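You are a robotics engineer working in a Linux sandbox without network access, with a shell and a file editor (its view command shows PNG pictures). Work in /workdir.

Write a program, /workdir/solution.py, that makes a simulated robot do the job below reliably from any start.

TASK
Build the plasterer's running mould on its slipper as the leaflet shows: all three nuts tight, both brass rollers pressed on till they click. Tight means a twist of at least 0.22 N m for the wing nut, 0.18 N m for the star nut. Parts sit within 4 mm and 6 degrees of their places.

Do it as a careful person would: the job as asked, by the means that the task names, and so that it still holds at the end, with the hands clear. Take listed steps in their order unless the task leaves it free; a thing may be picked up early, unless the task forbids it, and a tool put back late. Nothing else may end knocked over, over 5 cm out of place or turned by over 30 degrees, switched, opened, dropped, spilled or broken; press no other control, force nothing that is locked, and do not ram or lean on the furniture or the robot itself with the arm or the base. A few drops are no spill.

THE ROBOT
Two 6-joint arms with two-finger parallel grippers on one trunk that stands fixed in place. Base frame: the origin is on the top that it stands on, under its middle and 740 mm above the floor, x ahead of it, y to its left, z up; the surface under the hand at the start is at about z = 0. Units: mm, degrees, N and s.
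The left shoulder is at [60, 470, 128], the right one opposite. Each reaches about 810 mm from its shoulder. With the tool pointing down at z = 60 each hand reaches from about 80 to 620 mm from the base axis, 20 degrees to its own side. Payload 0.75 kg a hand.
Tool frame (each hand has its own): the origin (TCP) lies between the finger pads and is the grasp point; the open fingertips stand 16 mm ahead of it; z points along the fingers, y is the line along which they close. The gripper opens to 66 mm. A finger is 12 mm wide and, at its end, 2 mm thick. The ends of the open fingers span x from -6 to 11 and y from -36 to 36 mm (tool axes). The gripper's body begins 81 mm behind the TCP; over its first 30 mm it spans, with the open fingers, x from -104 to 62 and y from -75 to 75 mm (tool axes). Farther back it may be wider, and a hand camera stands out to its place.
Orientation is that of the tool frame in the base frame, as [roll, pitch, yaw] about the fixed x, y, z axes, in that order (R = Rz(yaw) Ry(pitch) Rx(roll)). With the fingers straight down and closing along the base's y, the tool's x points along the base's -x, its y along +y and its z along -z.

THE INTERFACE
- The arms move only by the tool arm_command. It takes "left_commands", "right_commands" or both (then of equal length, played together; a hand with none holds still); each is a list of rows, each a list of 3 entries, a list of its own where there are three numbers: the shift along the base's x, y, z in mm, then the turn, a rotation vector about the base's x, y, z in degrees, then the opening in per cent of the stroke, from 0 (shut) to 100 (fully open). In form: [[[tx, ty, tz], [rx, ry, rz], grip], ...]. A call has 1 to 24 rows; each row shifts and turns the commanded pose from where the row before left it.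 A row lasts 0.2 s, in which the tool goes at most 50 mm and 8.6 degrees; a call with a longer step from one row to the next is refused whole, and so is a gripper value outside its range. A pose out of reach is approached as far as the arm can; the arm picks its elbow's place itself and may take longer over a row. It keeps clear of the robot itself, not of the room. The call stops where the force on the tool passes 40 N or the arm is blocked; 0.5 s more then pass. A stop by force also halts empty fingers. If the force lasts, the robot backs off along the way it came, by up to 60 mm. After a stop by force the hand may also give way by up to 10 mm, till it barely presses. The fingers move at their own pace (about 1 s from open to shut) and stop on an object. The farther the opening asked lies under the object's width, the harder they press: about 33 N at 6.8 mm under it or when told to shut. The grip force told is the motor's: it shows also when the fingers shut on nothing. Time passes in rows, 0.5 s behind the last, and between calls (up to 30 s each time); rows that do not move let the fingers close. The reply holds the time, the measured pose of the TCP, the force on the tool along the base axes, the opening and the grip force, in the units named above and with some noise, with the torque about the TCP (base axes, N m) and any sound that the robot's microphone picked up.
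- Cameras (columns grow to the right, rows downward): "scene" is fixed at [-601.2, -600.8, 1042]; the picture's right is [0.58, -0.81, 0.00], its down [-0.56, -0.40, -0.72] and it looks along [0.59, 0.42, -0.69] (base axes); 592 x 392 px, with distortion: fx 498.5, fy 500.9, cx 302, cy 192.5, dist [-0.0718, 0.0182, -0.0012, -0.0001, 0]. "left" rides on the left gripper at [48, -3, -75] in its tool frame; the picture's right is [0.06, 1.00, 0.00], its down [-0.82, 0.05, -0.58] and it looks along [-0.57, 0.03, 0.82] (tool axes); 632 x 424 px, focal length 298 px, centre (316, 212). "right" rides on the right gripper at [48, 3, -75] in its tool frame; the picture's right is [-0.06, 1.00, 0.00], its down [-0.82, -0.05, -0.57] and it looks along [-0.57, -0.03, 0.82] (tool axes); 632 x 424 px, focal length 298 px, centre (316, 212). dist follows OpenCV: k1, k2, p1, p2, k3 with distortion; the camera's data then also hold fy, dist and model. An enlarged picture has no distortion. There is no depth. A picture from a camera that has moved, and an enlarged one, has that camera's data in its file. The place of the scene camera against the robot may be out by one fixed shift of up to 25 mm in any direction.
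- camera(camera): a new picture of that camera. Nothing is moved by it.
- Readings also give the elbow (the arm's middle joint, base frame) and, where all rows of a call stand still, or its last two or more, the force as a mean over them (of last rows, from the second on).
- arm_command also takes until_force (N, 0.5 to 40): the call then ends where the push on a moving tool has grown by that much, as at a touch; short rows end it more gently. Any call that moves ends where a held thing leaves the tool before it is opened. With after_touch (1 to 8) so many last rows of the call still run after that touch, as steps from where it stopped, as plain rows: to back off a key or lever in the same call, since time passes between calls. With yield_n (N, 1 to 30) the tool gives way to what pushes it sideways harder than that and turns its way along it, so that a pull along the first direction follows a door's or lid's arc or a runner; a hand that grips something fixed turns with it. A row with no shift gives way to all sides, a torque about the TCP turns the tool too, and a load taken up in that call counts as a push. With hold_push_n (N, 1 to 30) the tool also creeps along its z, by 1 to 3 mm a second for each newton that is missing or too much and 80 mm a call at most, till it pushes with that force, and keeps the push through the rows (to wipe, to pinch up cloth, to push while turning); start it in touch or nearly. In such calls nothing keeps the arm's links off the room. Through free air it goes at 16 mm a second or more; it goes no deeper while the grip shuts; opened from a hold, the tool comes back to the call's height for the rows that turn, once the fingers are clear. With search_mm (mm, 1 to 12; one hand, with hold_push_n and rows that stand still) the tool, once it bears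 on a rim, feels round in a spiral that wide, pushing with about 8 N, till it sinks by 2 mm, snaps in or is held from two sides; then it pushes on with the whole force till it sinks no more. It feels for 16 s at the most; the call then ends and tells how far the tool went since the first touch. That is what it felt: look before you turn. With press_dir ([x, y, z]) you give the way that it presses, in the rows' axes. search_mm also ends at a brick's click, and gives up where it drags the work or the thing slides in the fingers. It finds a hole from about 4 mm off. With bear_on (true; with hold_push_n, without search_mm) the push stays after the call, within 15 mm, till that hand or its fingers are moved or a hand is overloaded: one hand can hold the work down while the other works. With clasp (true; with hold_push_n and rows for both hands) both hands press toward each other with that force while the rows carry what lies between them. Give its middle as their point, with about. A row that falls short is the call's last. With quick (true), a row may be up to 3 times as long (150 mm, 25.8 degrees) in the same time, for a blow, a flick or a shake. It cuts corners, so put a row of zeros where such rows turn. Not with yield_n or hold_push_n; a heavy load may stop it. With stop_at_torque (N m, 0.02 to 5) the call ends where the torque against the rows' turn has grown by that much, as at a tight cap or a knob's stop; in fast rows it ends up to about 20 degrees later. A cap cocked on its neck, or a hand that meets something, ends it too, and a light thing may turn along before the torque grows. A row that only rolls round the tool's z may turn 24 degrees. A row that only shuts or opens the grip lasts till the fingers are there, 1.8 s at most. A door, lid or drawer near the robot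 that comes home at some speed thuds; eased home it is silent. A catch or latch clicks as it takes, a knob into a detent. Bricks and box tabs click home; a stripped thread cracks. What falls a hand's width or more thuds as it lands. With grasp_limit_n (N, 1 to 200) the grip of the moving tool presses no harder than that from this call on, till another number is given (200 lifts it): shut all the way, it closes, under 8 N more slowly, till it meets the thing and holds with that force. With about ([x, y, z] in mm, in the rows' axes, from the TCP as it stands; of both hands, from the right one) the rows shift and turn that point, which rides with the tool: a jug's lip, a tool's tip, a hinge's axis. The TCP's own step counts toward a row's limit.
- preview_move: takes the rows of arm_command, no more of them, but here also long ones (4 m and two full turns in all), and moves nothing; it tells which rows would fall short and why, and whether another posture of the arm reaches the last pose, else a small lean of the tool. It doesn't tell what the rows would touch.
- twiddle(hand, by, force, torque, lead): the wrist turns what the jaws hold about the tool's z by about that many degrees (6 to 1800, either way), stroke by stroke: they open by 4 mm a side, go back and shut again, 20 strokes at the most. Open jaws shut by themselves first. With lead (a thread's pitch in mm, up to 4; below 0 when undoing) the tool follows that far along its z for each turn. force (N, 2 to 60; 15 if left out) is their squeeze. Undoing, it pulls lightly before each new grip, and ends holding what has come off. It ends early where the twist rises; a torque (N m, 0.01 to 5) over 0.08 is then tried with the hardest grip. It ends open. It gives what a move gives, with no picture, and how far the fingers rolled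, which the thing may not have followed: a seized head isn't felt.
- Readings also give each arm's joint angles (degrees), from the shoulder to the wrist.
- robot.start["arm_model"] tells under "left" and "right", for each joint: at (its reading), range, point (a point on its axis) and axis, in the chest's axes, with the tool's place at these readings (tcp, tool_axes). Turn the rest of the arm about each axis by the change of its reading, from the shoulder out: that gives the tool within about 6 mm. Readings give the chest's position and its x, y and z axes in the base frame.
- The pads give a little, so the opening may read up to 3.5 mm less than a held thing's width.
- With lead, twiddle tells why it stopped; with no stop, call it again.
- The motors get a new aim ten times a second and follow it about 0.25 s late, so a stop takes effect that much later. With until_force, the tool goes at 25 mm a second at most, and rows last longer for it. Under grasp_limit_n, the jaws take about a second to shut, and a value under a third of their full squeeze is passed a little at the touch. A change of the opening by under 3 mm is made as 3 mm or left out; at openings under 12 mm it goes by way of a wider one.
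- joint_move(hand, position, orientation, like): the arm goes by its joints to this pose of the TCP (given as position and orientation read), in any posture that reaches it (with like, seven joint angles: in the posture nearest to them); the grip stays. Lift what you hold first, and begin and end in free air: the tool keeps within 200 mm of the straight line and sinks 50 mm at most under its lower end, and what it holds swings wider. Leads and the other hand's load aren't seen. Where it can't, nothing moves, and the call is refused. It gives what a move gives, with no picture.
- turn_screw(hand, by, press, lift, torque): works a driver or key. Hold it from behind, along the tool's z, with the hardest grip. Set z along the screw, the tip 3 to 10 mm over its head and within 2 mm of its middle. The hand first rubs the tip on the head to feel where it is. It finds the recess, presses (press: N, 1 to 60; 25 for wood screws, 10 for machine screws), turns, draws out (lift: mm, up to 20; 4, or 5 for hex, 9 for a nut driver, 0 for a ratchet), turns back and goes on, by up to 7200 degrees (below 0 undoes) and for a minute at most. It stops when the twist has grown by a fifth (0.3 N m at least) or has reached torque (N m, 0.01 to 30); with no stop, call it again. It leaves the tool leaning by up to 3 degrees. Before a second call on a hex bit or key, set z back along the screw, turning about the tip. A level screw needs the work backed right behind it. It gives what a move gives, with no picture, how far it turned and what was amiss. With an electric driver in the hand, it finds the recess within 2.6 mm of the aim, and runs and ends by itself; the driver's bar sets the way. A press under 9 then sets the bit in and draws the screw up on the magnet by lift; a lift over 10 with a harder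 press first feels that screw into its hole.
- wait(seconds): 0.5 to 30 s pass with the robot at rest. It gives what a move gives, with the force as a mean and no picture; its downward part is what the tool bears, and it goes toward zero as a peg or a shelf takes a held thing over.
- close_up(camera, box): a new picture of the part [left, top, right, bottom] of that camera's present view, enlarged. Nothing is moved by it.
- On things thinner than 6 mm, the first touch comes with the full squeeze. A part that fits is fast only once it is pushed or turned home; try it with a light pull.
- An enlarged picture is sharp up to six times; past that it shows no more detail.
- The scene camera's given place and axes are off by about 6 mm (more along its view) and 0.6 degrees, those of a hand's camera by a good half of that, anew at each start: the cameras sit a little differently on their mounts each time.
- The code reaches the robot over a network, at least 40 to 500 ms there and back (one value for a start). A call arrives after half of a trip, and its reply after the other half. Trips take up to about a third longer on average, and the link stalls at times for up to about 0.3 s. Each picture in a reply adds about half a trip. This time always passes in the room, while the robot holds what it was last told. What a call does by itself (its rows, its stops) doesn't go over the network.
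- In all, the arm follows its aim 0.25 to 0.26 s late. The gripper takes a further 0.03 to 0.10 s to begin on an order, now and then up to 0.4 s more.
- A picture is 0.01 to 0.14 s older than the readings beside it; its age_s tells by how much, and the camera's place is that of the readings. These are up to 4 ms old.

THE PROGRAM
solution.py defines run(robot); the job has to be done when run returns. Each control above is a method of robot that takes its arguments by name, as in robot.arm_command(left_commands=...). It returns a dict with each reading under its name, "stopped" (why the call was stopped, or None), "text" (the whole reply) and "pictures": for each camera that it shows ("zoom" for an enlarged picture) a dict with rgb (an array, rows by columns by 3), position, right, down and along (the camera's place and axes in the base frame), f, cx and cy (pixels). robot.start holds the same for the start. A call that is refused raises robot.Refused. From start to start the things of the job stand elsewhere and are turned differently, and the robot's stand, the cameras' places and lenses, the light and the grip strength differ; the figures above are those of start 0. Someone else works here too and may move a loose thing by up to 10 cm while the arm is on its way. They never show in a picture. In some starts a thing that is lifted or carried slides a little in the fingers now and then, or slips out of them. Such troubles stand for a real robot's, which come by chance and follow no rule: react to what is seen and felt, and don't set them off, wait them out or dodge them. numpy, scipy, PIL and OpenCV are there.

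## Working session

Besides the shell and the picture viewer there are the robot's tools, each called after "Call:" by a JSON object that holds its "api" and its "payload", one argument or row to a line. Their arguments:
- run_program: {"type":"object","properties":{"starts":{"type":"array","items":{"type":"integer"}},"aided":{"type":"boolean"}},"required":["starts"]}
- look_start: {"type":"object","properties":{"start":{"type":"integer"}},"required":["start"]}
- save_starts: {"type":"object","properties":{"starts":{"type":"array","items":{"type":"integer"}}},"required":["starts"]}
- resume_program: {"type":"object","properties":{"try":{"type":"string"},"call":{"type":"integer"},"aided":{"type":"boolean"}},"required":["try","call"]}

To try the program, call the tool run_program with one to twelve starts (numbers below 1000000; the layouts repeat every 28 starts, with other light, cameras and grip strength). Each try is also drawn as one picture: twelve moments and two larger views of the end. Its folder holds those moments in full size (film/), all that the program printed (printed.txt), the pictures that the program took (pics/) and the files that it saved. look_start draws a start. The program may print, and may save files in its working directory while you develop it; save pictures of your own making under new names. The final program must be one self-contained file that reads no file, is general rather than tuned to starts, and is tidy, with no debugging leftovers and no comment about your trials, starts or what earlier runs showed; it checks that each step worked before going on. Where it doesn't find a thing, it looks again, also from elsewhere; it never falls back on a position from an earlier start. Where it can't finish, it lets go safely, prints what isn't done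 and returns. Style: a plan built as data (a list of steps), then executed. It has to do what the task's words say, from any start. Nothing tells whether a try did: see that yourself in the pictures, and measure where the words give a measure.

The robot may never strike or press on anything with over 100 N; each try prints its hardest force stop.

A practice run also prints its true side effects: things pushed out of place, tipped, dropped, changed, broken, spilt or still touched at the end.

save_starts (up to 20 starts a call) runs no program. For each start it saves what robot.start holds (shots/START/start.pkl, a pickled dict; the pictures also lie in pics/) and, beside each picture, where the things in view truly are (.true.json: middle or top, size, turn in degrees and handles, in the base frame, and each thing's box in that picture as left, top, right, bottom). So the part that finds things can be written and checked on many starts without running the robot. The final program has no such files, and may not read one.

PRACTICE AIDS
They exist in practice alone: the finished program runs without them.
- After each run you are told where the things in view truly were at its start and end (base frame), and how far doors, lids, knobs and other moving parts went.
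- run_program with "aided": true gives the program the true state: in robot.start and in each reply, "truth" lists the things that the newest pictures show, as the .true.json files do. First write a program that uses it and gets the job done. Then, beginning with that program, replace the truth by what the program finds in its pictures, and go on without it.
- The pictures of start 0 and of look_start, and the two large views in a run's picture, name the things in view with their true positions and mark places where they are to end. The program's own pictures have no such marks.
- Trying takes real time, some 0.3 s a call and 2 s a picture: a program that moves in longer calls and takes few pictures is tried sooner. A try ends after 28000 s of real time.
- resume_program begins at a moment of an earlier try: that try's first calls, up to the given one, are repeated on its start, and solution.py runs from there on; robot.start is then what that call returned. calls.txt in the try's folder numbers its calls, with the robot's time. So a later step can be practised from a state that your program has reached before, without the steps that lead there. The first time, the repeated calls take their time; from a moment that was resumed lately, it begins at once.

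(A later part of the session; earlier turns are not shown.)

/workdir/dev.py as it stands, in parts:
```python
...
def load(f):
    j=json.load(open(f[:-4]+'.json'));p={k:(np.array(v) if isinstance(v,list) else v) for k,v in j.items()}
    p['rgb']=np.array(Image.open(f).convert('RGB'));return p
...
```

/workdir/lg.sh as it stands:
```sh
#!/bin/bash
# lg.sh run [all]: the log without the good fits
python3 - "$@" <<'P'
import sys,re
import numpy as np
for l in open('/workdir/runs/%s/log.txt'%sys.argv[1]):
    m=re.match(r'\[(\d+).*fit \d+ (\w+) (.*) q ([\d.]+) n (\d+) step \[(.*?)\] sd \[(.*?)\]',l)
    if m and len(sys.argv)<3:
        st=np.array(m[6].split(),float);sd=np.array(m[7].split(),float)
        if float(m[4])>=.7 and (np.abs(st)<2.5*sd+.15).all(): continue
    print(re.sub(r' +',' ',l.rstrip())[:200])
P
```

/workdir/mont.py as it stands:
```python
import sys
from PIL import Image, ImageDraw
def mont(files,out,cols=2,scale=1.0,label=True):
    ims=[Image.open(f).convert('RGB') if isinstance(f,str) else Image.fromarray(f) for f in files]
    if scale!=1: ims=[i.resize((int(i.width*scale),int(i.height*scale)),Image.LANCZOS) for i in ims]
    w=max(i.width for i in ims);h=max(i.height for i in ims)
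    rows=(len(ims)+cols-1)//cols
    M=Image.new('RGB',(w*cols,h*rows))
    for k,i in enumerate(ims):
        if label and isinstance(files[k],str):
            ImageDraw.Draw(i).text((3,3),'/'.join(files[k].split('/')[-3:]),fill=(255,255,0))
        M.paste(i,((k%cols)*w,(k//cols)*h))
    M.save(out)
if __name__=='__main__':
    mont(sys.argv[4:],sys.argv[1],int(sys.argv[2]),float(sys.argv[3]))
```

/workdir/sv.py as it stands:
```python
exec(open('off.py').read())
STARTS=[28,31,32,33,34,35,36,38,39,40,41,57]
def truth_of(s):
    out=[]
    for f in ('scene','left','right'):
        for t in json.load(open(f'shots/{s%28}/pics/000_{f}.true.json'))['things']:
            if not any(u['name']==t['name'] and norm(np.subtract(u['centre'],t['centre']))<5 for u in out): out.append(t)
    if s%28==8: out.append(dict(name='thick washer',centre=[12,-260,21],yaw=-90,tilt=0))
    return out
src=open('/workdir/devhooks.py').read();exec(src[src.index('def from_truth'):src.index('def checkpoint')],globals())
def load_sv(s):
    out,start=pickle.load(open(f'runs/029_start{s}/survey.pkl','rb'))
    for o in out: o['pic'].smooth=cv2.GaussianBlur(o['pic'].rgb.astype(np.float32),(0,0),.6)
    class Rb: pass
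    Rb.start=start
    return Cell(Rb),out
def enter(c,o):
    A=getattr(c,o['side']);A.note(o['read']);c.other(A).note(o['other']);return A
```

```bash
cd /workdir && ./lg.sh 030_start69 | cut -c1-150 | head -120; ls runs/030_start69/pics | wc -l
```

```text
[6 15s] spot slipper score 0.94 [151.89 -11.68 0. 0. 0. -0.13] q 0.98 n 189 [ 8.38 -13.44 19.13 3.47 2.39 0.07]
[6 15s] spot slipper score 0.75 [147.86 44.29 0. 0. 0. 0.36] q 0.61 n 188 [ 11.56 -21.78 20.26 2.66 2.95 -0.2 ]
[6 15s] spot slipper score 0.63 [149.68 -11.55 0. 0. 0. -1.26] q 0.98 n 191 [ 10.8 -13.31 19.06 3.46 2.48 1.2 ]
[6 15s] spot slipper score 0.59 [147.65 45.19 0. 0. 0. 0.11] q 0.59 n 186 [ 11.89 -20.69 20.49 2.59 2.94 0.08]
[6 15s] spot slipper score 0.52 [110.72 -12.57 0. 0. 0. 57.63] q 0.15 n 142 [-38.52 2.17 -1.81 -0.01 0.23 -0.37]
[6 15s] spot slipper score 0.49 [148.2 153.43 0. 0. 0. 0.12] q 0.59 n 174 [ 11.25 -28.77 25.39 2.69 2.8 0.07]
[6 15s] FOUND slipper [186.56 -53.01 -0. 0. 0. -1.42]
[6 15s] spot tray score 0.55 [ 42.72 -310.35 0. 0. 0. 0.08] q 0.69 n 109 [-0.51 -0.02 -0.71 0.03 -0.15 0.02]
[6 15s] spot tray score 0.36 [ 52.76 -357.04 0. 0. 0. 46.2 ] q 0.38 n 85 [-0.2 -0.24 0.16 0.02 0.03 0.34]
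[6 15s] spot tray score 0.30 [ 41.45 -301.84 0. 0. 0. 37.55] q 0.30 n 90 [-29.12 -15.99 0.06 0.02 0.02 7.44]
[6 15s] spot tray score 0.28 [ 46.94 -324.81 0. 0. 0. -59.21] q 0.17 n 100 [ 3.64 8.54 0.29 -0.04 0. 4.02]
[6 15s] spot stock score 0.67 [ 80.79 -308.33 22. 0. 0. -5.94] q 0.20 n 133 [17.79 16.25 0.1 0.01 -0.01 5.91]
[6 15s] spot stock score 0.62 [ 120.43 -329.47 22. 0. 0. 11.01] q 0.05 n 192 [-14.55 -2.54 -0.37 -0.05 0.18 -8.81]
[6 15s] spot stock score 0.60 [ 88.8 -303.63 22. 0. 0. -43.76] q 0.18 n 174 [ 8.4 12. 0.3 0.27 -0.05 -3.48]
[6 15s] spot stock score 0.60 [ 121.96 -326.69 22. 0. 0. 102.71] q 0.18 n 117 [-12.62 2.94 -0.29 0.37 0.01 -3.17]
[6 15s] spot stock score 0.59 [ 133.81 -323.16 22. -0. -0. -166.36] q 0.12 n 99 [ 0.57 -7.72 -0.06 -0.04 0.02 4.54]
[6 15s] spot stock score 0.52 [ 119.14 -325.57 22. 0. 0. 145.24] q 0.25 n 154 [-4.92 -3.04 -0.1 -0.07 0.05 -4.89]
[6 15s] spot template score 0.57 [ 48.57 -267.82 14. 0. 0. 178.01] q 0.10 n 175 [-23.77 -10.12 -0.12 -0.13 -0.01 -0.14]
[6 15s] spot template score 0.57 [ 56.01 -277.94 14. 0. 0. 75.08] q 0.18 n 159 [-11. -12.9 0.41 -0.35 -0.04 11.11]
[6 15s] spot template score 0.57 [ 69.62 -270.3 14. 0. 0. 23.79] q 0.21 n 189 [ 6.17 2.44 -0.09 0.15 -0.1 -10.87]
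[6 15s] spot template score 0.54 [ 74.28 -306.58 14. -0. -0. -99.38] q 0.17 n 187 [ -0.02 18.15 0.3 -0.23 -0.07 -16.16]
[6 15s] spot template score 0.53 [ 84.23 -264.43 14. 0. 0. -19.7 ] q 0.20 n 144 [10.81 -5.84 -0.42 0.17 0.2 4.93]
[6 15s] spot template score 0.51 [ 56.82 -312.82 14. 0. 0. -33.32] q 0.09 n 176 [11.82 17.12 -0.3 -0.05 0.29 -8.66]
[6 15s] spot brace score 0.73 [ 129.78 -340.64 0. 0. 0. -10. ] q 0.96 n 141 [ 7.12 0.87 0.59 -0.01 -0.19 15.8 ]
[6 15s] spot brace score 0.59 [ 129.56 -310.53 0. 0. 0. -80.37] q 0.32 n 136 [-11.86 -6.5 -0.19 -0.03 0.03 -15.35]
[6 15s] spot brace score 0.57 [ 136.71 -341.21 0. 0. 0. 6.04] q 0.95 n 141 [ 0.28 0.13 0.57 -0.07 -0.13 0.08]
[6 15s] spot brace score 0.52 [ 136.73 -340.54 0. -0. -0. -174.02] q 0.52 n 121 [-0.01 0.21 0.09 0. 0.01 0.08]
[6 15s] spot brace score 0.46 [ 115.44 -322.61 0. -0. -0. -120.23] q 0.21 n 124 [-5.76 -6.96 -0.23 0.03 0.04 0.06]
[6 15s] spot brace score 0.45 [242.6 -37.19 0. 0. 0. 178.78] q 0.52 n 78 [ 0.04 3.4 0.16 -0.02 0.04 -0.13]
[6 15s] FOUND brace [ 136.05 -340.3 0. 0. -0. 6. ]
[6 15s] spot brace score 0.49 [ 260.13 -30.19 0. -0. -0. -177.87] q 0.19 n 114 [15.64 0.73 -0.17 0.01 -0.06 7.49]
[6 15s] spot brace score 0.40 [257.93 -70.09 0. 0. 0. 177.48] q 0.08 n 110 [ 7.09 18.28 -0.13 -0. -0.05 3.84]
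[6 15s] spot brace score 0.37 [ 247.56 -104.9 0. 0. 0. -14.73] q 0.27 n 97 [-10.54 0.94 -0.19 -0.02 0.07 0.22]
[6 15s] spot brace score 0.32 [256.68 -40.53 0. 0. 0. 3.68] q 0.21 n 119 [-4.65 9.73 -0.15 -0. 0.07 -5.65]
[6 15s] spot brace score 0.25 [256.32 24.32 0. 0. 0. 179.35] q 0.30 n 62 [15.48 0.67 -0.23 0.01 -0.04 15.42]
[9 37s] spot tray score 0.43 [ 39.5 -305.73 0. 0. 0. -1.36] q 0.78 n 126 [ 0.34 0.11 0.56 -0.03 0.07 -0.02]
[9 37s] spot tray score 0.38 [ 38.84 -316.77 0. 0. 0. -1.51] q 0.76 n 127 [ 0.85 11.12 0.77 -0.04 0.06 0.18]
[9 37s] spot tray score 0.32 [ 54.4 -300.48 0. 0. 0. 88.51] q 0.67 n 127 [ 9.44 -0.49 0.51 0.04 0.02 0.11]
[9 37s] spot leaflet score 0.16 [477.27 -72.11 0. 0. 0. 9.07] q 0.96 n 72 [-0.83 1.74 0.02 0. -0. -0. ]
[9 37s] spot leaflet score 0.13 [ 527.52 -115.5 0. 0. 0. 39.26] q 0.32 n 84 [ 18.04 -1.06 -0.07 0.01 0.01 -30.21]
[9 37s] spot leaflet score 0.10 [535.76 13.67 0. 0. 0. -12.17] q 0.11 n 50 [-47.25 55.68 0.33 -0.01 -0.06 -17.6 ]
[9 37s] spot leaflet score 0.10 [ 454.27 -183.83 0. 0. 0. -52.14] q 0.33 n 127 [-65.53 16.53 0.04 0. -0. 7.82]
[9 37s] spot stock score 0.76 [227.17 186.34 22. 0. 0. 177.74] q 0.64 n 187 [-0.7 0.23 0.58 0.09 0.27 0.78]
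[9 37s] spot stock score 0.75 [242.12 160.78 22. 0. 0. 101.93] q 0.06 n 160 [-8.62 2.27 0.03 0.01 -0. 3.43]
[9 37s] spot stock score 0.74 [226.91 187. 22. 0. 0. -1.25] q 0.91 n 201 [ 0.11 -0.77 0.72 -0.03 0.1 0.19]
[9 37s] spot stock score 0.74 [272.3 128.67 22. 0. 0. -82.53] q 0.09 n 169 [ 4.77 18.74 -0.05 -0.29 0.05 -2.54]
[9 37s] spot stock score 0.72 [225.9 187.12 22. 0. 0. -71.67] q 0.31 n 152 [-10.91 31.63 0.08 -0.14 0.02 4.34]
[9 37s] spot stock score 0.72 [215.39 226.92 22. 0. 0. -71.01] q 0.17 n 158 [-2.6 2.78 -0.04 0.08 -0.03 -5.36]
[9 37s] FOUND stock [227.3 186.73 22.1 -0.04 0.09 -1.08]
[9 37s] spot template score 0.70 [478.83 -48.8 14. 0. 0. 57.99] q 0.28 n 197 [-14.14 20.76 -0.14 0.53 0.02 -9.27]
[9 37s] spot template score 0.69 [ 68.09 -275.75 14. 0. 0. 163.73] q 0.21 n 180 [-9.04 -7.56 0.01 0.21 0.01 12.95]
[9 37s] spot template score 0.68 [ 75.67 -289.48 14. -0. -0. -136.75] q 0.15 n 165 [-18.22 12.51 -0.16 -0.12 -0.03 5.11]
[9 37s] spot template score 0.68 [ 476.24 -72.16 14. -0. -0. -109.15] q 0.15 n 168 [ 8.26 7.05 -0.14 -0.29 0.18 1.48]
[9 37s] spot template score 0.67 [ 69.38 -274.08 14. 0. 0. 91.62] q 0.14 n 203 [-5.65 -0.88 -0.58 0.74 0.12 -2.67]
[9 37s] spot template score 0.67 [ 75.08 -282.36 14. 0. 0. 36.14] q 0.15 n 128 [-17.08 5.81 0.09 -0.13 -0.1 -14.51]
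[9 37s] spot brace score 0.93 [ 410.07 -111.87 0. -0. -0. -174.49] q 0.29 n 163 [-1.03 7.64 0.11 0. -0.01 3.51]
[9 37s] spot brace score 0.89 [ 414.96 -136.79 0. 0. 0. 20.85] q 0.31 n 150 [ -1.12 -2.94 0.31 -0.01 -0.04 -11.72]
[9 37s] spot brace score 0.88 [ 415.29 -141.83 0. -0. -0. -176.85] q 0.26 n 166 [-0.17 0.85 -0.01 -0. -0. 5.8 ]
[9 37s] spot brace score 0.88 [414.48 -49.51 0. 0. 0. 166.62] q 0.16 n 106 [ 13.78 -0.08 0.27 -0.02 0.02 -18.63]
[9 37s] spot brace score 0.85 [ 423.32 -105.44 0. 0. 0. 32.87] q 0.15 n 159 [ 5.64 -3.96 0.12 -0.01 -0.01 6.36]
[9 37s] spot brace score 0.81 [414.74 -82.75 0. 0. 0. 176.91] q 0.19 n 157 [10.07 -0.39 -0.03 0.01 0. 8.84]
[12 55s] spot leaflet score 0.15 [526.85 -73.27 0. 0. 0. 49.85] q 0.08 n 237 [-55.02 9.29 0.08 -0. -0.01 -10.45]
[12 55s] spot leaflet score 0.14 [478.02 -78.26 0. 0. 0. 9.59] q 0.39 n 375 [ 0.61 0.94 -1.37 0.05 0.19 0.08]
[12 55s] spot leaflet score 0.11 [508.68 -32.48 0. 0. 0. -48.73] q 0.16 n 139 [-39.22 48.29 0.2 0.02 -0.02 5.47]
[12 55s] spot leaflet score 0.10 [465.16 -5.41 0. 0. 0. 9.65] q 1.00 n 171 [ 1.09 1.05 -1.33 0.06 0.2 0.02]
[12 55s] spot leaflet score 0.08 [431.34 181.31 0. 0. 0. 9.28] q 0.82 n 53 [ 0.18 18.53 -0.04 -0.05 -0. -0.26]
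[12 55s] spot leaflet score 0.08 [444.62 50.56 0. 0. 0. 55.48] q 0.18 n 207 [42.41 11.86 -0.21 0.02 0.02 17.79]
[12 55s] FOUND leaflet [466.74 -3.09 -0.01 0. 0. 9.91]
[12 55s] spot brace score 0.97 [ 347.96 -327.53 0. 0. 0. 10.47] q 0.92 n 159 [-0.11 0.01 0.28 -0.02 -0.03 -0. ]
[12 55s] spot brace score 0.78 [ 358.61 -295.81 0. 0. 0. 143.37] q 0.17 n 170 [-4.34 16.21 0.09 -0.01 0.01 5.18]
[12 55s] spot brace score 0.56 [ 373.18 -291.35 0. 0. 0. 88.27] q 0.16 n 130 [ 0.9 -7.79 -0.08 0.01 -0. -6.44]
[12 55s] spot brace score 0.49 [271.38 -77.69 0. 0. 0. 153.61] q 0.28 n 51 [24.21 18.02 -0.21 -0.02 -0.01 19.45]
[12 55s] FOUND brace [ 347.72 -327.6 0. -0. -0. 10.43]
[16 70s] spot tray score 0.15 [ 2.54 -244.53 0. 0. 0. 59.3 ] q 0.30 n 33 [-23.39 -29.53 -0.21 0.07 -0.01 20.76]
[16 70s] spot tray score 0.14 [ 38.61 -305.78 0. 0. 0. 0.06] q 0.80 n 33 [-0.12 -0.32 -0.19 -0.01 -0.01 0.05]
[16 70s] spot tray score 0.11 [ 17.6 -271.39 0. 0. 0. -56.65] q 0.33 n 28 [ 28.62 -47.34 -0.09 0.02 0.01 4.29]
[16 70s] spot template score 0.49 [ 184.95 299.03 14. -0. -0. -178.54] q 0.30 n 178 [-17.66 -10.62 0.21 -0.42 0.06 3.1 ]
[16 70s] spot template score 0.45 [178.17 306.83 14. 0. 0. -51.85] q 0.18 n 169 [ 3.28 17.07 0.27 0.06 0.23 -1.51]
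[16 70s] spot template score 0.35 [180.44 311.11 14. 0. 0. -0.26] q 0.87 n 181 [-0.55 -0.02 -0.02 0.11 0.02 0.2 ]
[16 70s] spot template score 0.29 [ 52.38 -244.94 14. 0. 0. 33.39] None None
[16 70s] spot template score 0.28 [198.77 324.97 14. -0. -0. -90.03] q 0.28 n 170 [0.1 0.06 0.73 0.68 0.19 0.34]
[16 70s] spot template score 0.26 [ 64.56 -227.7 14. -0. -0. -118.22] q 0.31 n 16 [ 61.58 -26.7 0.15 -0.06 0.08 3.93]
[16 70s] FOUND template [179.94 311.08 13.99 0.1 0.03 -0.06]
[19 79s] spot tray score 0.35 [ 43.06 -305.7 0. 0. 0. -0.03] q 0.94 n 62 [ 0.01 -0.29 -0.13 -0. -0.01 -0.04]
[19 79s] spot tray score 0.20 [ 37.53 -316.29 0. 0. 0. 55.06] q 0.18 n 68 [14.09 -8.12 0.04 0. 0. -1.46]
[35 116s] fit 35 left leaflet q 0.82 n 147 step [-3.42 -1.02 -1.63 -0.24 0.27 -0.14] sd [0.74 0.88 1.13 0.17 0.16 0.17]
[43 136s] fit 43 left leaflet q 1.00 n 58 step [ 0.03 2.01 1.47 0.14 -0.02 0.19] sd [0.4 0.61 1.02 0.14 0.17 0.13]
[50 154s] spot tray score 0.28 [ 39.27 -306.73 0. 0. 0. -0.39] q 0.81 n 72 [ 0.03 0.03 0.05 -0. 0. 0. ]
[50 154s] spot tray score 0.22 [ 23.28 -305.59 0. 0. 0. -47.15] q 0.20 n 54 [ 11.99 -14.18 0.05 0. 0. 9.73]
[50 154s] spot tray score 0.22 [ 43.82 -303.05 0. 0. 0. 54.44] q 0.23 n 58 [-14.68 -6.69 -0.01 0. -0. 0.2 ]
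[54 165s] spot tray score 0.72 [ 38.35 -302.66 0. 0. 0. -0.81] q 0.91 n 123 [-2.07 -0.38 -4.16 0.1 -0.23 0. ]
[54 165s] spot tray score 0.56 [ 46.61 -304.49 0. 0. 0. -44.55] q 0.13 n 118 [ 10.06 -1.53 0.16 -0.01 0. -13.67]
[54 165s] spot tray score 0.55 [ 51.19 -306.04 0. 0. 0. 36.12] q 0.18 n 135 [11.6 -0.34 0.02 0. 0. 1.38]
[54 165s] spot tray score 0.50 [ 38.19 -327.07 0. 0. 0. -0.85] q 0.66 n 107 [-2.31 0.01 -4.59 0.11 -0.25 -0.04]
[54 165s] FOUND tray [ 37.12 -303.27 -0.02 0. -0.02 -0.81]
[54 165s] spot star nut score 0.52 [ 9.81 -310.71 8. -0. -0. -107.16] q 0.11 n 45 [ 3.42 -7.69 -0.13 0. 0. 3.59]
[54 165s] spot star nut score 0.49 [ 10.29 -262.32 8. 0. 0. 149.28] q 0.03 n 33 [-1.63 -1.93 0.22 0. -0. 0.53]
[54 165s] spot star nut score 0.39 [ -45.41 -220.42 0. 0. 0. -15.61] q 0.00 n 34 [-0.62 -2.03 -0.44 0. -0. 2.81]
[54 165s] spot washer score 0.75 [ 4.92 -308.71 8. 0. 0. -61.44] q 0.88 n 15 [ 0.73 2.04 2.03 -0. -0. 0. ]
[54 165s] spot washer score 0.48 [ 65.77 -347.56 8. 0. 0. -31.15] q 0.63 n 12 [ 2.48 -4.43 1.05 -0. 0. -0. ]
[54 165s] spot washer score 0.48 [ 48.24 -265.48 8. 0. 0. 115.78] q 0.50 n 17 [ 2.1 -3.68 0.1 0. 0. 0. ]
[54 165s] spot washer score 0.38 [248.39 56.38 22. 0. 0. 168.28] q 0.43 n 14 [-0.35 -1.7 0.66 -0. -0. -0.07]
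[54 165s] spot wing nut score 0.75 [ 49.88 -263.96 8. 0. 0. 179.82] q 0.85 n 30 [ 1.07 -0.62 -1.94 -0. -0. 0.99]
[54 165s] spot wing nut score 0.71 [ 247.15 -148.43 0. 0. 0. 170.26] q 0.71 n 15 [ 7.44 -3.06 -0.33 0. 0. 7.4 ]
[54 165s] spot wing nut score 0.67 [ 49.79 -263.31 8. -0. -0. -178.92] q 0.87 n 30 [ 1.07 -0.08 -2.06 -0. -0. -0.18]
[54 165s] spot wing nut score 0.66 [ 246.74 -135.78 0. 0. 0. -6.21] q 0.39 n 26 [ -0.35 -0.68 -0.1 0. -0. -18.2 ]
[54 165s] spot wing nut score 0.65 [ 3.92 -306.36 8. -0. -0. -105.76] q 0.29 n 24 [-1.55 -1.69 0.35 0. 0. 12.61]
[54 165s] spot wing nut score 0.64 [ 245.59 -162.66 0. 0. 0. -5.11] q 0.43 n 25 [ -0.6 -2.83 -0.31 0. -0. -20.83]
[55 165s] fit 55 right tray q 0.79 n 198 step [-2.45 -0.12 -5.15 0.11 -0.25 0.06] sd [0.64 0.4 1.21 0.11 0.13 0.21]
[55 165s] spot star nut score 0.34 [ 4.49 -260.18 8. -0. -0. -166.44] q 0.27 n 63 [ 3.78 -2.91 -0.59 -0. 0. 19.16]
[55 165s] spot star nut score 0.28 [ 8.14 -309.69 8. -0. -0. -116.24] q 0.18 n 148 [-2.94 1.6 0.12 -0.01 -0. -6.15]
[55 165s] spot washer score 0.81 [ 5.02 -308.93 8. -0. -0. -139.29] q 0.92 n 65 [-1.15 0.77 2.29 -0. -0.01 0.6 ]
[55 165s] spot washer score 0.63 [ 65.27 -348.19 8. 0. 0. -22.1 ] None None
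[55 165s] spot washer score 0.52 [ 50.57 -261.73 8. 0. 0. 128.15] q 0.30 n 67 [-2.87 1.28 3.3 0. -0. 14.8 ]
[55 165s] FOUND washer [ 5.07 -308.92 8. -0. -0. -138.54]
[55 165s] spot washer score 0.65 [ 64.9 -348.97 8. -0. -0. -114.1 ] q 0.32 n 61 [ 3.81 -0.81 -3.17 0. 0. -0.18]
[55 165s] spot washer score 0.52 [ 50.61 -261.6 8. 0. 0. 127.7 ] None None
[55 165s] spot washer score 0.43 [ 49.19 -268.04 8. -0. -0. -97.11] q 0.29 n 66 [-4.2 -0.08 -0.14 -0. -0. 0.99]
[55 165s] spot washer score 0.38 [ 8.65 -263.14 17.93 0. 0. 0. ] q 1.00 n 62 [ 2.35 -0.47 2. -0. 0.01 -0.47]
[55 165s] spot washer score 0.37 [ 47.73 -255.01 8. 0. 0. 165.17] None None
60
```

```bash
cd /workdir && ./lg.sh 030_start69 | cut -c1-150 | sed -n '121,400p' | grep -v "washer\|wing" | head -70; ls runs/030_start69/pics | grep png | tr '\n' ' '; python3 - <<'P'
import json,glob
import pickle
f=sorted(glob.glob('/workdir/shots/13/pics/*.true.json'))
for t in json.load(open([x for x in f if 'scene' in x][0])) if isinstance(json.load(open(f[0])),list) else json.load(open([x for x in f if 'scene' in x][0]))['things']:
    print(t['name'],t.get('centre'),t.get('yaw'))
P
```

```text
[57 165s] fit 57 right tray q 0.96 n 226 step [-1.12 -0.22 -3.25 -0.01 -0.14 -0.08] sd [0.59 0.22 1.12 0.1 0.11 0.11]
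[57 165s] spot star nut score 0.46 [ -48.07 -220.56 0. -0. -0. -153.39] q 0.00 n 172 [ 0.71 -0.02 0.05 -0. 0. 0.21]
[60 185s] fit 60 right stock q 0.93 n 91 step [-1.83 0.26 1.39 0.18 0.02 0.19] sd [0.55 1.29 1.21 0.13 0.18 0.14]
[60 185s] spot star nut score 0.26 [467.01 372.06 0. 0. 0. 104.71] None None
[60 185s] spot star nut score 0.21 [471.05 382.38 0. 0. 0. 79.44] None None
[60 185s] spot roller score 0.81 [485.33 438.5 0. 0. 0. -86.24] q 0.00 n 22 [ 0. -0. 0. 0. 0. 0.]
[60 185s] spot roller score 0.75 [488.62 444.61 0. 0. 0. 140.36] q 0.00 n 22 [ 0.03 -0.1 0. 0. -0. 0. ]
[60 185s] spot roller score 0.72 [488.6 450.6 0. 0. 0. -86.77] q 0.10 n 20 [-0.48 -0.01 -0.1 -0. -0. -0.01]
[60 185s] spot roller score 0.56 [485.51 432.33 0. 0. 0. 105.43] q 0.00 n 24 [ 0. -0. -0. 0. 0. -0.]
[60 185s] spot roller score 0.44 [490.3 457.81 0. 0. 0. 142.76] q 0.33 n 15 [ 3.48 -26.88 5.23 -0.01 -0. -0.42]
[61 185s] fit 61 right leaflet q 0.00 n 128 step [-0. 0. 0. 0. -0. 0.] sd [0.46 0.42 0.5 0.1 0.13 0.11]
[61 185s] spot roller score 0.56 [483.65 447.73 0. 0. 0. 36.08] q 0.00 n 126 [-4.68 0.59 0.02 -0. -0. 1.04]
[61 185s] spot roller score 0.52 [ 487.56 431.46 0. -0. -0. -135.08] q 0.00 n 126 [ 0.97 -0.23 -0. 0. 0. 0.11]
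[61 185s] spot roller score 0.50 [ 488.4 459.88 0. -0. -0. -157.89] q 0.00 n 122 [-0.19 -0.18 0.01 -0. -0. 0. ]
[61 185s] spot roller score 0.49 [483.18 427.01 0. 0. 0. 15.56] q 0.00 n 126 [ 3.21 4.1 0.07 -0. 0. -0.11]
[61 185s] spot roller score 0.48 [491.8 469.04 0. -0. -0. -91.07] q 0.09 n 119 [-18.22 9.49 7.89 0.01 0.01 -2.02]
[61 185s] spot roller score 0.45 [ 496.94 446.75 0. -0. -0. -158.93] q 0.03 n 120 [-3.48 -2.99 0.67 -0. 0. 0.22]
[64 195s] fit 64 right leaflet q 0.76 n 167 step [-2. 1.11 -1.58 -0.05 0.08 0.03] sd [0.49 0.75 1.01 0.14 0.13 0.12]
[64 195s] spot star nut score 0.34 [ -43.95 -221.92 0. 0. 0. 93.59] q 0.06 n 32 [ 3.95 15.84 0.75 -0. 0. -2.41]
[64 195s] spot star nut score 0.25 [ -52.05 -218.74 0. 0. 0. -31.25] q 0.00 n 30 [-1.94 -0.04 -0.08 -0. -0. -1.11]
[64 195s] spot roller score 0.42 [ 13.42 128.78 0. 0. 0. -35.96] q 0.96 n 26 [-1.03 -1.42 1.4 0. 0. -0.24]
[64 195s] spot roller score 0.36 [ 17.54 124.35 0. 0. 0. -55.41] q 0.67 n 27 [16.75 2.1 1.71 0. 0. 0.85]
[65 195s] spot roller score 0.94 [ 10.37 129.72 0. 0. 0. -68.94] q 0.96 n 141 [ 4.46 1.82 3.16 -0.01 0.02 1.52]
[65 195s] spot roller score 0.69 [ 10.38 129.72 0. 0. 0. 89.75] q 0.97 n 143 [-3.88 -3.68 3.5 0.02 -0.01 0.17]
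[65 195s] FOUND roller [ 10.47 129.61 0. 0. 0. 89.97]
[66 195s] spot star nut score 0.28 [ -45.83 -221.41 0. 0. 0. 74.49] q 0.00 n 160 [ 1.17 -2.48 -0.28 0. 0. -5.74]
[70 209s] fit 70 right tray q 0.67 n 54 step [ 1.3 -0.59 -1.59 0.02 -0.15 0.16] sd [0.92 0.85 1.59 0.18 0.16 0.19]
[70 209s] fit 70 right leaflet q 1.00 n 157 step [ 0.12 -2.33 0.64 -0.07 -0.15 -0.3 ] sd [0.42 0.68 1.22 0.16 0.14 0.12]
[74 219s] fit 74 right leaflet q 1.00 n 192 step [-0.26 1.6 2.49 0.26 -0.06 0.24] sd [0.36 0.53 1. 0.14 0.13 0.1 ]
[74 219s] spot star nut score 0.39 [ -44.24 -218.3 0. 0. 0. 108.5 ] q 0.00 n 33 [-0.01 0.04 -0. -0. -0. 0. ]
[74 219s] spot star nut score 0.20 [181.44 139.92 0. 0. 0. 0.37] q 0.13 n 38 [ 0.04 14.95 -1.07 -0.01 0. -5.47]
[75 219s] spot star nut score 0.33 [ -41.65 -215.13 0. -0. -0. -102.83] q 0.00 n 169 [-0.31 -1.09 0.15 0. -0. 2.96]
[75 219s] spot star nut score 0.22 [ -50.22 -215.32 0. -0. -0. -108.12] q 0.00 n 167 [-3.34 3.41 -0.14 -0. -0. -5.23]
[78 226s] spot star nut score 0.21 [-60.7 -36.75 0. 0. 0. 19.67] q 0.11 n 47 [-15.05 2.8 0.06 -0. -0.01 6.55]
[78 226s] spot star nut score 0.12 [-51.73 -30.91 0. 0. 0. -32.98] q 0.00 n 26 [-0.18 -0.19 0.01 0. 0. -0.1 ]
[78 226s] spot star nut score 0.10 [ 6.27 -309.49 8. -0. -0. -131.64] q 0.11 n 27 [ 1.77 7.67 1.27 -0. 0. 1.53]
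[78 226s] CHECKPOINT survey
[78 226s] {'in_arm_command': 240, 'in_camera': 30, 'in_close_up': 29} cpu 71
000_left.png 000_right.png 000_scene.png 008_right.png 012_right.png 016_right.png 022_left.png 026_left.png 030_left.png 034_left.png 039_left.png 043_left.png 047_left.png 052_left.png 057_left.png 061_left.png 066_right.png 071_right.png 072_zoom.png 073_zoom.png 075_zoom.png 078_right.png 079_zoom.png 083_right.png 084_zoom.png 085_zoom.png 090_right.png 095_right.png 096_zoom.png 099_right.png mould slipper [184.0, -43.0, 27.0] -92.0
mould stock [215.0, 195.0, 83.0] -90.0
zinc template [161.0, 314.0, 89.0] -90.0
mould brace [134.0, -330.0, 48.0] -84.0
thick washer [12.0, -260.0, 21.0] -90.0
mould brace [343.0, -318.0, 48.0] -79.0
thick washer [8.0, -305.0, 11.0] -95.0
wing nut [51.0, -260.0, 20.0] -89.0
guide roller [7.0, 129.0, 9.0] -119.0
wing nut [66.0, -346.0, 20.0] -116.0
guide roller [-14.0, 219.0, 9.0] -110.0
star nut [76.0, 209.0, 15.0] -124.0
masking tape roll [510.0, 450.0, 18.0] -90.0
```

```bash
cd /workdir && ls runs/030_start56/pics | grep png | tr '\n' ' '; cd runs/030_start56/pics; python3 ../../../mont.py /workdir/v/a.jpg 3 0.8 $(ls *.png | grep -v ^000 | head -6); cd /workdir; ./lg.sh 030_start56 | grep "washer\|wing" | head -40 | cut -c1-130
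```

```text
000_left.png 000_right.png 000_scene.png 008_right.png 012_right.png 013_zoom.png 015_zoom.png 017_zoom.png 022_right.png 023_zoom.png 025_zoom.png 026_zoom.png 033_left.png 034_zoom.png 035_zoom.png 037_zoom.png 041_left.png 042_zoom.png 043_zoom.png 045_zoom.png 049_left.png 050_zoom.png 051_zoom.png 052_zoom.png 057_left.png 058_zoom.png 059_zoom.png 060_zoom.png 066_left.png 067_zoom.png 068_zoom.png 069_zoom.png 073_left.png 074_zoom.png 077_left.png 078_zoom.png 079_zoom.png 081_zoom.png 086_left.png 087_zoom.png 088_zoom.png 089_zoom.png 094_left.png 095_zoom.png 096_zoom.png 097_zoom.png 101_left.png 102_zoom.png 103_zoom.png 108_right.png 109_zoom.png 110_zoom.png 111_zoom.png 116_right.png 117_zoom.png [9 33s] spot washer score 0.49 [-46.13 381.77 0. 0. 0. 124.29] None None
[9 33s] spot washer score 0.45 [ 12.18 -306.43 13.36 27.51 7.28 0. ] q 0.88 n 22 [ 4.69 5.39 6.96 0.12 2.85 -0.19]
[9 33s] spot washer score 0.42 [ -58.39 -247.47 0. 0. 0. -69.33] q 0.43 n 19 [ 6.8 5.68 2.64 -0.01 0. -0.15]
[9 33s] spot washer score 0.42 [ 65.85 -275.97 8. 0. 0. 68.03] q 0.63 n 19 [-2.23 -2.9 2.37 0.01 0. -0.28]
[9 33s] spot washer score 0.42 [ 16.54 -299.07 14.78 25.87 26.57 0. ] q 0.87 n 22 [-3.27 -5.51 1.68 2.27 -6.09 0.55]
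[9 33s] spot washer score 0.39 [-36.41 375.27 0. 0. 0. 153.3 ] None None
[9 33s] spot wing nut score 0.76 [ 196.37 -11.96 0. -0. -0. -165.28] q 0.40 n 14 [-7.06 -6.34 -0.2 -0. -0.01 -3.93]
[9 33s] spot wing nut score 0.74 [ 66.17 -277.1 8. 0. 0. 34.91] q 0.83 n 45 [ 0.75 -0.43 1.61 0. 0.02 0.14]
[9 33s] spot wing nut score 0.73 [192.66 16.17 0. 0. 0. 12.47] None None
[9 33s] spot wing nut score 0.72 [ 217.46 -129.4 0. -0. -0. -169.72] q 0.38 n 15 [ 4.78 0.35 -0.22 -0. -0. 5.92]
[9 33s] spot wing nut score 0.72 [188.33 29.22 0. 0. 0. 9.41] None None
[9 33s] spot wing nut score 0.72 [ 203.42 -45.4 0. -0. -0. -177.18] None None
[9 33s] FOUND wing nut [ 66.34 -277.07 8. -0. 0. 35.08]
[9 33s] spot wing nut score 0.76 [ 196.53 -12.01 0. -0. -0. -166.51] None None
[9 33s] spot wing nut score 0.74 [194.06 10.36 0. 0. 0. 12.87] None None
[9 33s] spot wing nut score 0.73 [ 205.88 -52.46 0. -0. -0. -169.27] None None
[9 33s] spot wing nut score 0.73 [ 217.57 -129.48 0. 0. 0. 9.22] None None
[9 33s] spot wing nut score 0.71 [202.06 -42.03 0. 0. 0. 17.23] None None
[9 33s] spot wing nut score 0.68 [ 190.73 28.84 0. -0. -0. -169.83] None None
[10 33s] spot washer score 0.60 [ 6.31 -290.41 13.51 28.53 6.66 0. ] q 0.94 n 51 [ 3.77 3.54 5.77 1.78 1.69 -0.18]
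[10 33s] spot washer score 0.47 [ 6.91 -290.27 13.5 28.23 7.77 0. ] q 0.94 n 51 [3.02 3.39 5.83 2.04 0.57 0.08]
[10 33s] spot washer score 0.42 [ 4.02 -292.84 8. -0. -0. -165.38] q 0.38 n 45 [-0.64 -1.11 -0.01 -0. -0. 2.01]
[10 33s] spot washer score 0.39 [ -60.22 -230.26 0. 0. 0. -66.3 ] q 0.30 n 46 [ 5.26 5.22 2.83 -0.01 0. 0.36]
[10 33s] FOUND washer [ 6.38 -290.11 13.63 30.28 8.32 0.02]
[10 33s] spot washer score 0.39 [ -59.33 -229.91 0. 0. 0. 106.93] q 0.29 n 45 [-4.34 -4.98 2.77 0.01 0. 2.9 ]
[10 33s] spot wing nut score 0.48 [ 166.26 -279.86 0. -0. -0. -155.35] q 0.22 n 80 [ 2.11 5.5 -0.54 -0. -0. 17.36]
[10 33s] spot wing nut score 0.44 [ 159.11 -267.15 0. 0. 0. 8.98] q 0.23 n 86 [-0.19 -3.05 0.03 0. 0. 1.92]
[10 33s] spot wing nut score 0.42 [ -58.56 -230.82 0. 0. 0. 81.62] q 0.15 n 71 [-4.64 -0.28 -0.77 -0. -0. 3.73]
[10 33s] spot wing nut score 0.41 [ 17.8 -281.1 8. -0. -0. -167.62] q 0.20 n 90 [ 2.14 -0.45 -0.4 -0. 0. -12.52]
[10 33s] spot wing nut score 0.40 [ 170.64 -292.29 0. -0. -0. -158.99] q 0.23 n 97 [ 3.39 -2.61 0.46 0. 0. 20.08]
[10 33s] spot wing nut score 0.39 [ 99.48 -298.76 0. 0. 0. 178.88] q 0.15 n 115 [ 0.36 0.93 0.07 -0. 0. -0. ]
[11 33s] spot washer score 0.57 [ 103.42 355.28 0. -0. -0. -137.22] q 0.21 n 30 [0.55 3.25 2.62 0. 0. 4.78]
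[11 33s] spot washer score 0.53 [ 93.37 356.15 0. 0. 0. 52.58] q 0.09 n 34 [ 6.62 -5.83 -1.18 0. 0.01 -2.03]
[11 33s] spot washer score 0.48 [ 85.91 354.7 0. -0. -0. -131.19] q 0.14 n 35 [ 1.64 7.14 1.28 -0. 0. 2.96]
[11 33s] spot washer score 0.37 [ 79.59 353.59 0. 0. 0. -13.84] q 0.15 n 20 [-2.17 -0.34 2.38 0. 0. -3.3 ]
[11 33s] spot washer score 0.36 [ 17.59 356.56 0. -0. -0. -104.86] q 0.10 n 48 [ 7.9 9.58 1.11 -0. -0. -1.36]
[11 33s] spot washer score 0.35 [ 33.4 354.48 0. 0. 0. -65.05] q 0.15 n 27 [-1.72 3.04 -0.36 -0. -0. -1.64]
[11 33s] spot wing nut score 0.70 [ 32.82 322.43 0. 0. 0. 8.64] q 0.13 n 115 [ 3.7 -11.95 -0.18 -0. -0. -21.6 ]
[11 33s] spot wing nut score 0.66 [ 80.04 171.43 0. -0. -0. -137.89] q 0.18 n 80 [ 5.41 13.16 -1.23 0. 0. 6.6 ]
[11 33s] spot wing nut score 0.64 [ 81.04 172.09 0. 0. 0. -3.06] q 0.16 n 41 [-3.9 -0.45 -1.94 -0.01 -0.01 22.19]Traceback (most recent call last):
  File "<stdin>", line 8, in <module>
BrokenPipeError: [Errno 32] Broken pipe
```

View /workdir/v/a.jpg

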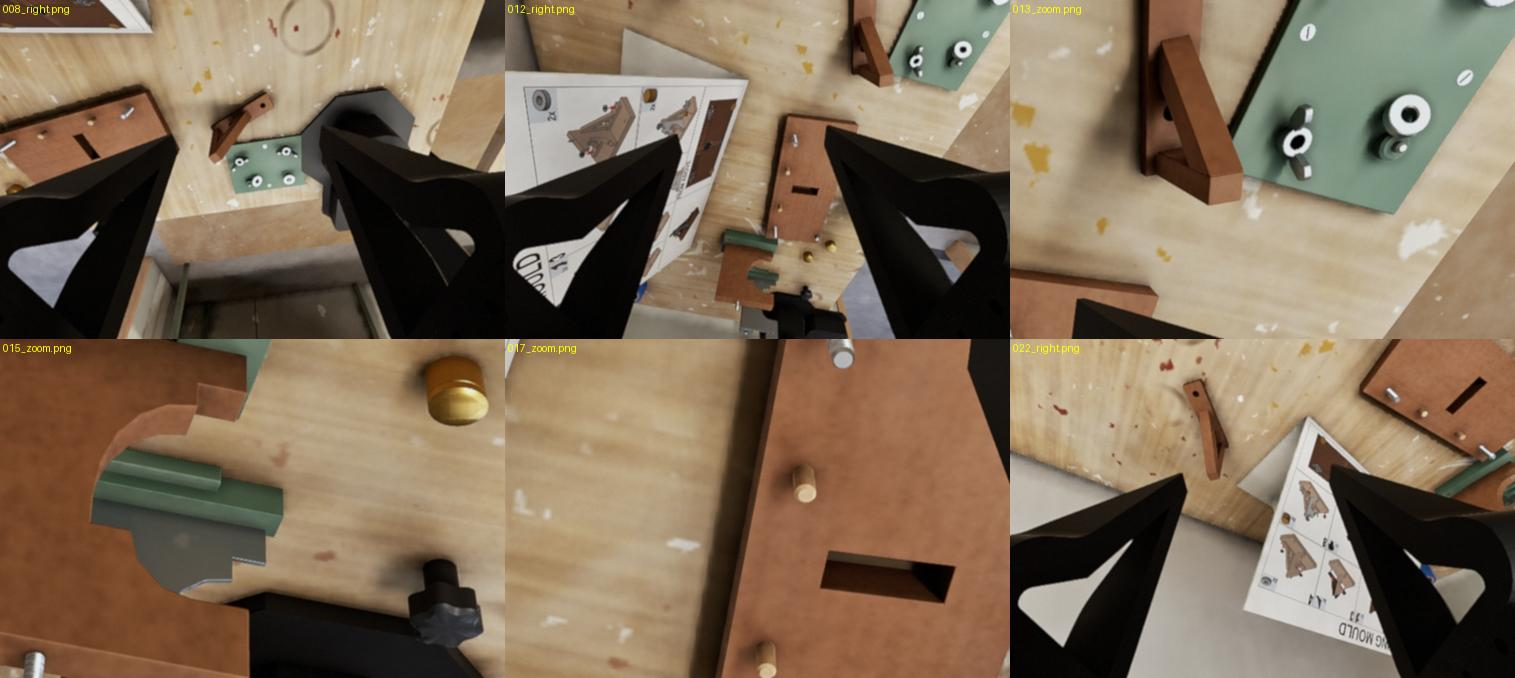

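```bash
cd /workdir && for s in 56 59 60 61 66 67 69; do echo == $s; grep "^\[6 " runs/030_start$s/log.txt | grep "spot tray\|spot slipper" | sed 's/  */ /g' | cut -c1-130 | sort -k4,4 -s | awk '{c[$4]++; if (c[$4]<=3) print}'; done
```

```text
== 56
[6 13s] spot slipper score 0.80 [89.61 30.97 0. 0. 0. 10.59] q 0.63 n 178 [ 11.03 -22.96 24.91 3.78 1.84 0.03]
[6 13s] spot slipper score 0.54 [ 66. 159.59 0. 0. 0. 12.57] q 0.49 n 103 [-10.55 36.35 -23.89 -2.45 3.44 -0.36]
[6 13s] spot slipper score 0.42 [ 29.55 157.91 0. 0. 0. 55.53] q 0.16 n 110 [ 16.47 23.18 -10.17 -0.48 1.33 -15.32]
[6 13s] spot tray score 0.69 [ 9.69 -298.97 0. 0. 0. 4.21] q 0.84 n 121 [ 9.89 -0.43 12.3 2.97 2.83 -0.04]
[6 13s] spot tray score 0.63 [ -4.56 -297.66 0. 0. 0. -50.49] q 0.28 n 111 [11.15 20.87 3.32 -0.73 -0.12 14.05]
[6 13s] spot tray score 0.62 [ 8.04 -285. 0. 0. 0. 86.79] q 0.72 n 117 [ 5.6 17.9 -19.28 -5.71 -5.01 5.43]
== 59
[6 14s] spot slipper score 0.80 [172.86 -17.86 0. 0. 0. -9.53] q 0.70 n 171 [ -7.86 10.27 -16.54 -1.75 -2.17 0.02]
[6 14s] spot slipper score 0.62 [190.78 74.67 0. 0. 0. -5.41] q 0.36 n 151 [-12.17 49.78 -30.88 -3.98 0.17 -3.23]
[6 14s] spot slipper score 0.49 [222.99 48.75 0. 0. 0. -53.2 ] q 0.10 n 138 [-54.84 40.87 -26.51 -2.23 -3.24 -5.07]
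[6 14s] spot tray score 0.61 [ 60.69 -315.46 0. 0. 0. 1.08] q 0.75 n 113 [-4.75 -0.47 -7.22 -1.83 -2.4 0.03]
[6 14s] spot tray score 0.42 [ 61.59 -322.13 0. 0. 0. 42.31] q 0.16 n 98 [-24.24 2.57 -5.77 -0.44 -2.04 1.23]
[6 14s] spot tray score 0.37 [ 66.31 -340.4 0. 0. 0. -35.72] q 0.15 n 103 [13.57 16.5 10.48 -1.91 1.78 10.68]
== 60
[6 13s] spot slipper score 0.88 [185.8 -72.52 0. 0. 0. -12.54] q 0.81 n 188 [ -5.29 5.35 -11.6 -0.94 -3.23 0.02]
[6 13s] spot slipper score 0.64 [196.79 -25.18 0. 0. 0. -12.64] q 0.47 n 183 [ -8.99 1.19 -18.44 -1.91 -1.62 0.5 ]
[6 13s] spot tray score 0.74 [ 33.36 -301.74 0. 0. 0. 2.5 ] q 0.73 n 121 [-0.13 0.01 -0.18 -0.02 -0.1 0. ]
[6 13s] spot tray score 0.58 [ 36.6 -304.26 0. 0. 0. 53.61] q 0.16 n 103 [-19.72 7.25 -0.1 0.02 -0.01 0.59]
[6 13s] spot tray score 0.54 [ 20.3 -286.03 0. 0. 0. -39.45] q 0.17 n 120 [ 7.35 10.57 0.11 -0.01 0. 2.32]
== 61
[6 12s] spot slipper score 0.77 [229.73 -70.06 0. 0. 0. -10.21] q 0.99 n 184 [-1.65 2.84 -5.4 -1.51 0.74 -0.01]
[6 12s] spot slipper score 0.54 [241.05 17.14 0. 0. 0. -7.32] q 0.36 n 193 [ 7.24 -33.05 6.01 0.23 0.25 -3.68]
[6 12s] spot slipper score 0.44 [ 219.96 -121.81 0. 0. 0. -10.24] q 0.44 n 176 [-1.2 10.43 -4.27 -1.34 0.76 -0.01]
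[6 12s] spot tray score 0.64 [ 41.91 -282.67 0. 0. 0. -4.51] q 0.64 n 136 [ 0.06 0.02 0.1 -0.02 -0.05 0.01]
[6 12s] spot tray score 0.51 [ 37.99 -308.17 0. 0. 0. 42.22] q 0.29 n 110 [-3.14 12.82 -0.18 -0.03 -0.03 0.42]
[6 12s] spot tray score 0.46 [ 23.52 -317.15 0. 0. 0. -49.42] q 0.33 n 100 [ 2.25 -1.21 -0.15 0.03 -0.02 1.99]
== 66
[6 12s] spot slipper score 0.94 [214.15 -37.91 0. 0. 0. 13.52] q 1.00 n 207 [-0.2 1.22 -1.79 -0.22 1.47 -0. ]
[6 12s] spot slipper score 0.55 [233.05 42.18 0. 0. 0. -6.19] q 0.40 n 169 [-40.47 4.32 -1.53 -0.88 -0.76 19.78]
[6 12s] spot slipper score 0.47 [258.65 -90.4 0. 0. 0. 29.86] q 0.08 n 275 [-18.74 63.76 -0.66 0.25 1.05 -16.47]
[6 12s] spot tray score 0.75 [ 44.08 -296.3 0. 0. 0. -1.34] q 0.78 n 123 [-0.02 0.03 -0.02 -0.02 -0.11 0.01]
[6 12s] spot tray score 0.53 [ 49.38 -299.65 0. 0. 0. 44.12] q 0.19 n 123 [ 5.21 -3.1 -0.21 -0.04 -0.05 -24.64]
[6 12s] spot tray score 0.51 [ 18.1 -296.49 0. 0. 0. -54.15] q 0.18 n 141 [ 5.74 13.81 0.25 -0.04 0. -10.63]
== 67
[6 12s] spot slipper score 0.77 [147.98 35.02 0. 0. 0. -5.26] q 0.75 n 188 [ 11.12 -16.93 21.65 2.9 2.67 0.06]
[6 12s] spot slipper score 0.58 [121.91 -3.14 0. 0. 0. -35.6 ] q 0.19 n 258 [ 38.2 -21.34 2.78 -3.2 3.11 34.33]
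[6 12s] spot slipper score 0.57 [147.95 34.99 0. 0. 0. -5.16] q 0.74 n 187 [ 11.1 -16.9 21.64 2.9 2.67 -0.04]
[6 12s] spot tray score 0.58 [ 47.39 -321.67 0. 0. 0. 3.68] q 0.79 n 107 [-1.04 -0.05 -1.44 0.18 -0.09 0.01]
[6 12s] spot tray score 0.39 [ 25.99 -330.2 0. 0. 0. 43.95] q 0.14 n 106 [ 3.67 1.3 -1.92 0.01 -0.26 -19.87]
[6 12s] spot tray score 0.37 [ 26.5 -308.28 0. 0. 0. -86.24] q 0.40 n 116 [ 0.05 4.7 0.2 -0.08 0.01 -0.06]
== 69
[6 15s] spot slipper score 0.94 [151.89 -11.68 0. 0. 0. -0.13] q 0.98 n 189 [ 8.38 -13.44 19.13 3.47 2.39 0.07]
[6 15s] spot slipper score 0.75 [147.86 44.29 0. 0. 0. 0.36] q 0.61 n 188 [ 11.56 -21.78 20.26 2.66 2.95 -0.2 ]
[6 15s] spot slipper score 0.63 [149.68 -11.55 0. 0. 0. -1.26] q 0.98 n 191 [ 10.8 -13.31 19.06 3.46 2.48 1.2 ]
[6 15s] spot tray score 0.55 [ 42.72 -310.35 0. 0. 0. 0.08] q 0.69 n 109 [-0.51 -0.02 -0.71 0.03 -0.15 0.02]
[6 15s] spot tray score 0.36 [ 52.76 -357.04 0. 0. 0. 46.2 ] q 0.38 n 85 [-0.2 -0.24 0.16 0.02 0.03 0.34]
[6 15s] spot tray score 0.30 [ 41.45 -301.84 0. 0. 0. 37.55] q 0.30 n 90 [-29.12 -15.99 0.06 0.02 0.02 7.44]
```

```bash
cd /workdir && grep -h "fit .* tray" runs/030_start*/log.txt | awk '{print $5,$8,$10}' | tr '\n' ';'; echo; cat t12.py; cat off.py | head -60
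```

```text
right 0.89 198;left 0.87 55;left 0.81 171;right 0.99 75;right 0.77 160;right 0.79 135;right 0.85 131;right 0.93 134;right 0.77 190;right 0.94 188;right 0.70 138;right 0.87 198;left 1.00 15;left 0.99 69;left 0.99 171;left 1.00 61;left 1.00 61;right 0.88 82;right 0.97 159;right 0.99 157;right 0.71 136;right 0.97 188;right 0.91 190;right 0.73 112;right 0.70 147;right 0.98 195;left 0.94 68;left 1.00 173;left 0.94 15;right 0.96 212;right 0.97 207;left 0.96 56;left 0.90 174;right 0.87 70;right 0.93 157;right 0.87 194;right 0.71 135;left 0.98 66;right 0.91 188;right 0.95 178;right 0.73 124;left 0.94 33;left 0.98 64;right 0.79 198;right 0.96 226;right 1.00 73;right 0.95 222;right 0.67 54;right 1.00 40;right 1.00 180;right 0.93 110;
exec(open('sv.py').read())
import time
V=os.environ.get('V')
def log(*a):
    if V and V in str(a): print(*a)
ORDER=[('right',0),('right',10),('right',1),('right',2),('left',0),('left',10),('left',1),('left',2),('left',3),('left',13),('right',3),('right',13)]
for s in map(int,sys.argv[1:]):
    c,out=load_sv(s);tc,_=load_sv(s);from_truth(tc,truth_of(s));sc=Scout(c);t0=time.time();when={}
    for key in ORDER:
        o=[o for o in out if (o['side'],o['k'])==key][0];A=enter(c,o);p=o['pic']
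        if V: print(key)
        for t in c.things:
            if t.known and t.name in LOOKS: c.fit(p,A,t)
        failed=set()
        for t in sc.missing():
            if t.name in failed or t.name in SYMMETRY and len(sc.supports(t.name))<2: continue
            sc.spot(p,A,t)
            if t.known: when[t]=key
            else: failed.add(t.name)
    print('START',s,'%.0fs'%(time.time()-t0))
    res=[]
    for t in c.things:
        if t.name not in LOOKS: continue
        if not t.known: res.append('MISSING '+t.name);continue
        u=[u for u in tc.all(t.name) if u.known]
        if not u: res.append('%s notruth %s'%(t.name,step_of(t.pose)));continue
        u=min(u,key=lambda u:norm(u.pose[:3,3]-t.pose[:3,3]))
        d=norm(u.pose[:3,3]-t.pose[:3,3]);h=wrap(heading_of(t.pose)-heading_of(u.pose),SYMMETRY.get(t.name,360));dt=tilt_of(t.pose)-tilt_of(u.pose)
        res.append('%s%s %s%d %.0f/%.0f'%('BAD ' if d>12 or abs(h)>8 or abs(dt)>6 else '',t.name[:4],when[t][0][0],when[t][1],d,h))
    print('  ',' | '.join(res),flush=True)
# offline helpers: exec(open('off.py').read())
import os,glob,json,pickle,sys
os.environ['OMP_NUM_THREADS']='1'
exec(''.join(open(f).read() for f in sorted(glob.glob('/workdir/src/*.py'))))
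from PIL import Image
np.set_printoptions(precision=2, suppress=True, linewidth=200)
rng=np.random.default_rng(0)
def load_pic(path):
    d=json.load(open(path[:-4]+'.json'));d['rgb']=np.array(Image.open(path).convert('RGB'));return Picture(d)
def run_pics(run):
    calls=[int(l.split()[0]) for l in open(run+'/calls.txt') if l.split()[-1] in('camera','close_up')]
    files=[f for f in sorted(glob.glob(run+'/pics/*.png')) if not os.path.basename(f).startswith('000')]
    return dict(zip(calls[-len(files):],files))
def others_of(f):
    op,links=f['arm2']
    return [(SHAPES[n],T) for n,T in f['others']]+[(finger_shape(op),links[0]),(HAND,links[0]),(LINK,links[1]),(LINK,links[2]),TRUNK,(finger_shape(f['opening']),f['tool'])]
def overlay(pic,cam,body,others,im=None):
    im=pic.rgb.copy() if im is None else im
    o=Outline(pic,cam,body,others,5)
    if len(o.points):
        off,w=find_edges(pic,o,3)
        for p,a,b in zip(o.pixels,off,w): cv2.circle(im,tuple(int(v) for v in np.round(p*8)),7,(0,255,255) if b>.25 and abs(a)<1.2 else (255,0,255),-1,cv2.LINE_AA,3)
    return im
_m = sys.modules['devmod'] = type(sys)('devmod')
for _k, _v in list(globals().items()):
    if isinstance(_v, type) and _v.__module__ == __name__: setattr(_m, _k, _v)
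def log(*a): print(*a)
def load_ck(path):
    obj,n=pickle.load(open(path,'rb'));cell=obj if isinstance(obj,Cell) else obj.cell
    for t in cell.things: t.solids=SHAPES[t.name]
    for a in cell.arms: a.fingers.solids = finger_shape(a.opening)
    return obj
Cell.reaches=lambda s,a,T: True
def truth_cell(s):
    class Rb: start=pickle.load(open(f'/workdir/shots/{s}/start.pkl','rb'))
    c=Cell(Rb);d=json.load(open(f'/workdir/shots/{s}/pics/000_scene.true.json'))['things']
    src=open('/workdir/devhooks.py').read();exec(src[src.index('def from_truth'):src.index('def checkpoint')],globals());from_truth(c,d);return c
```

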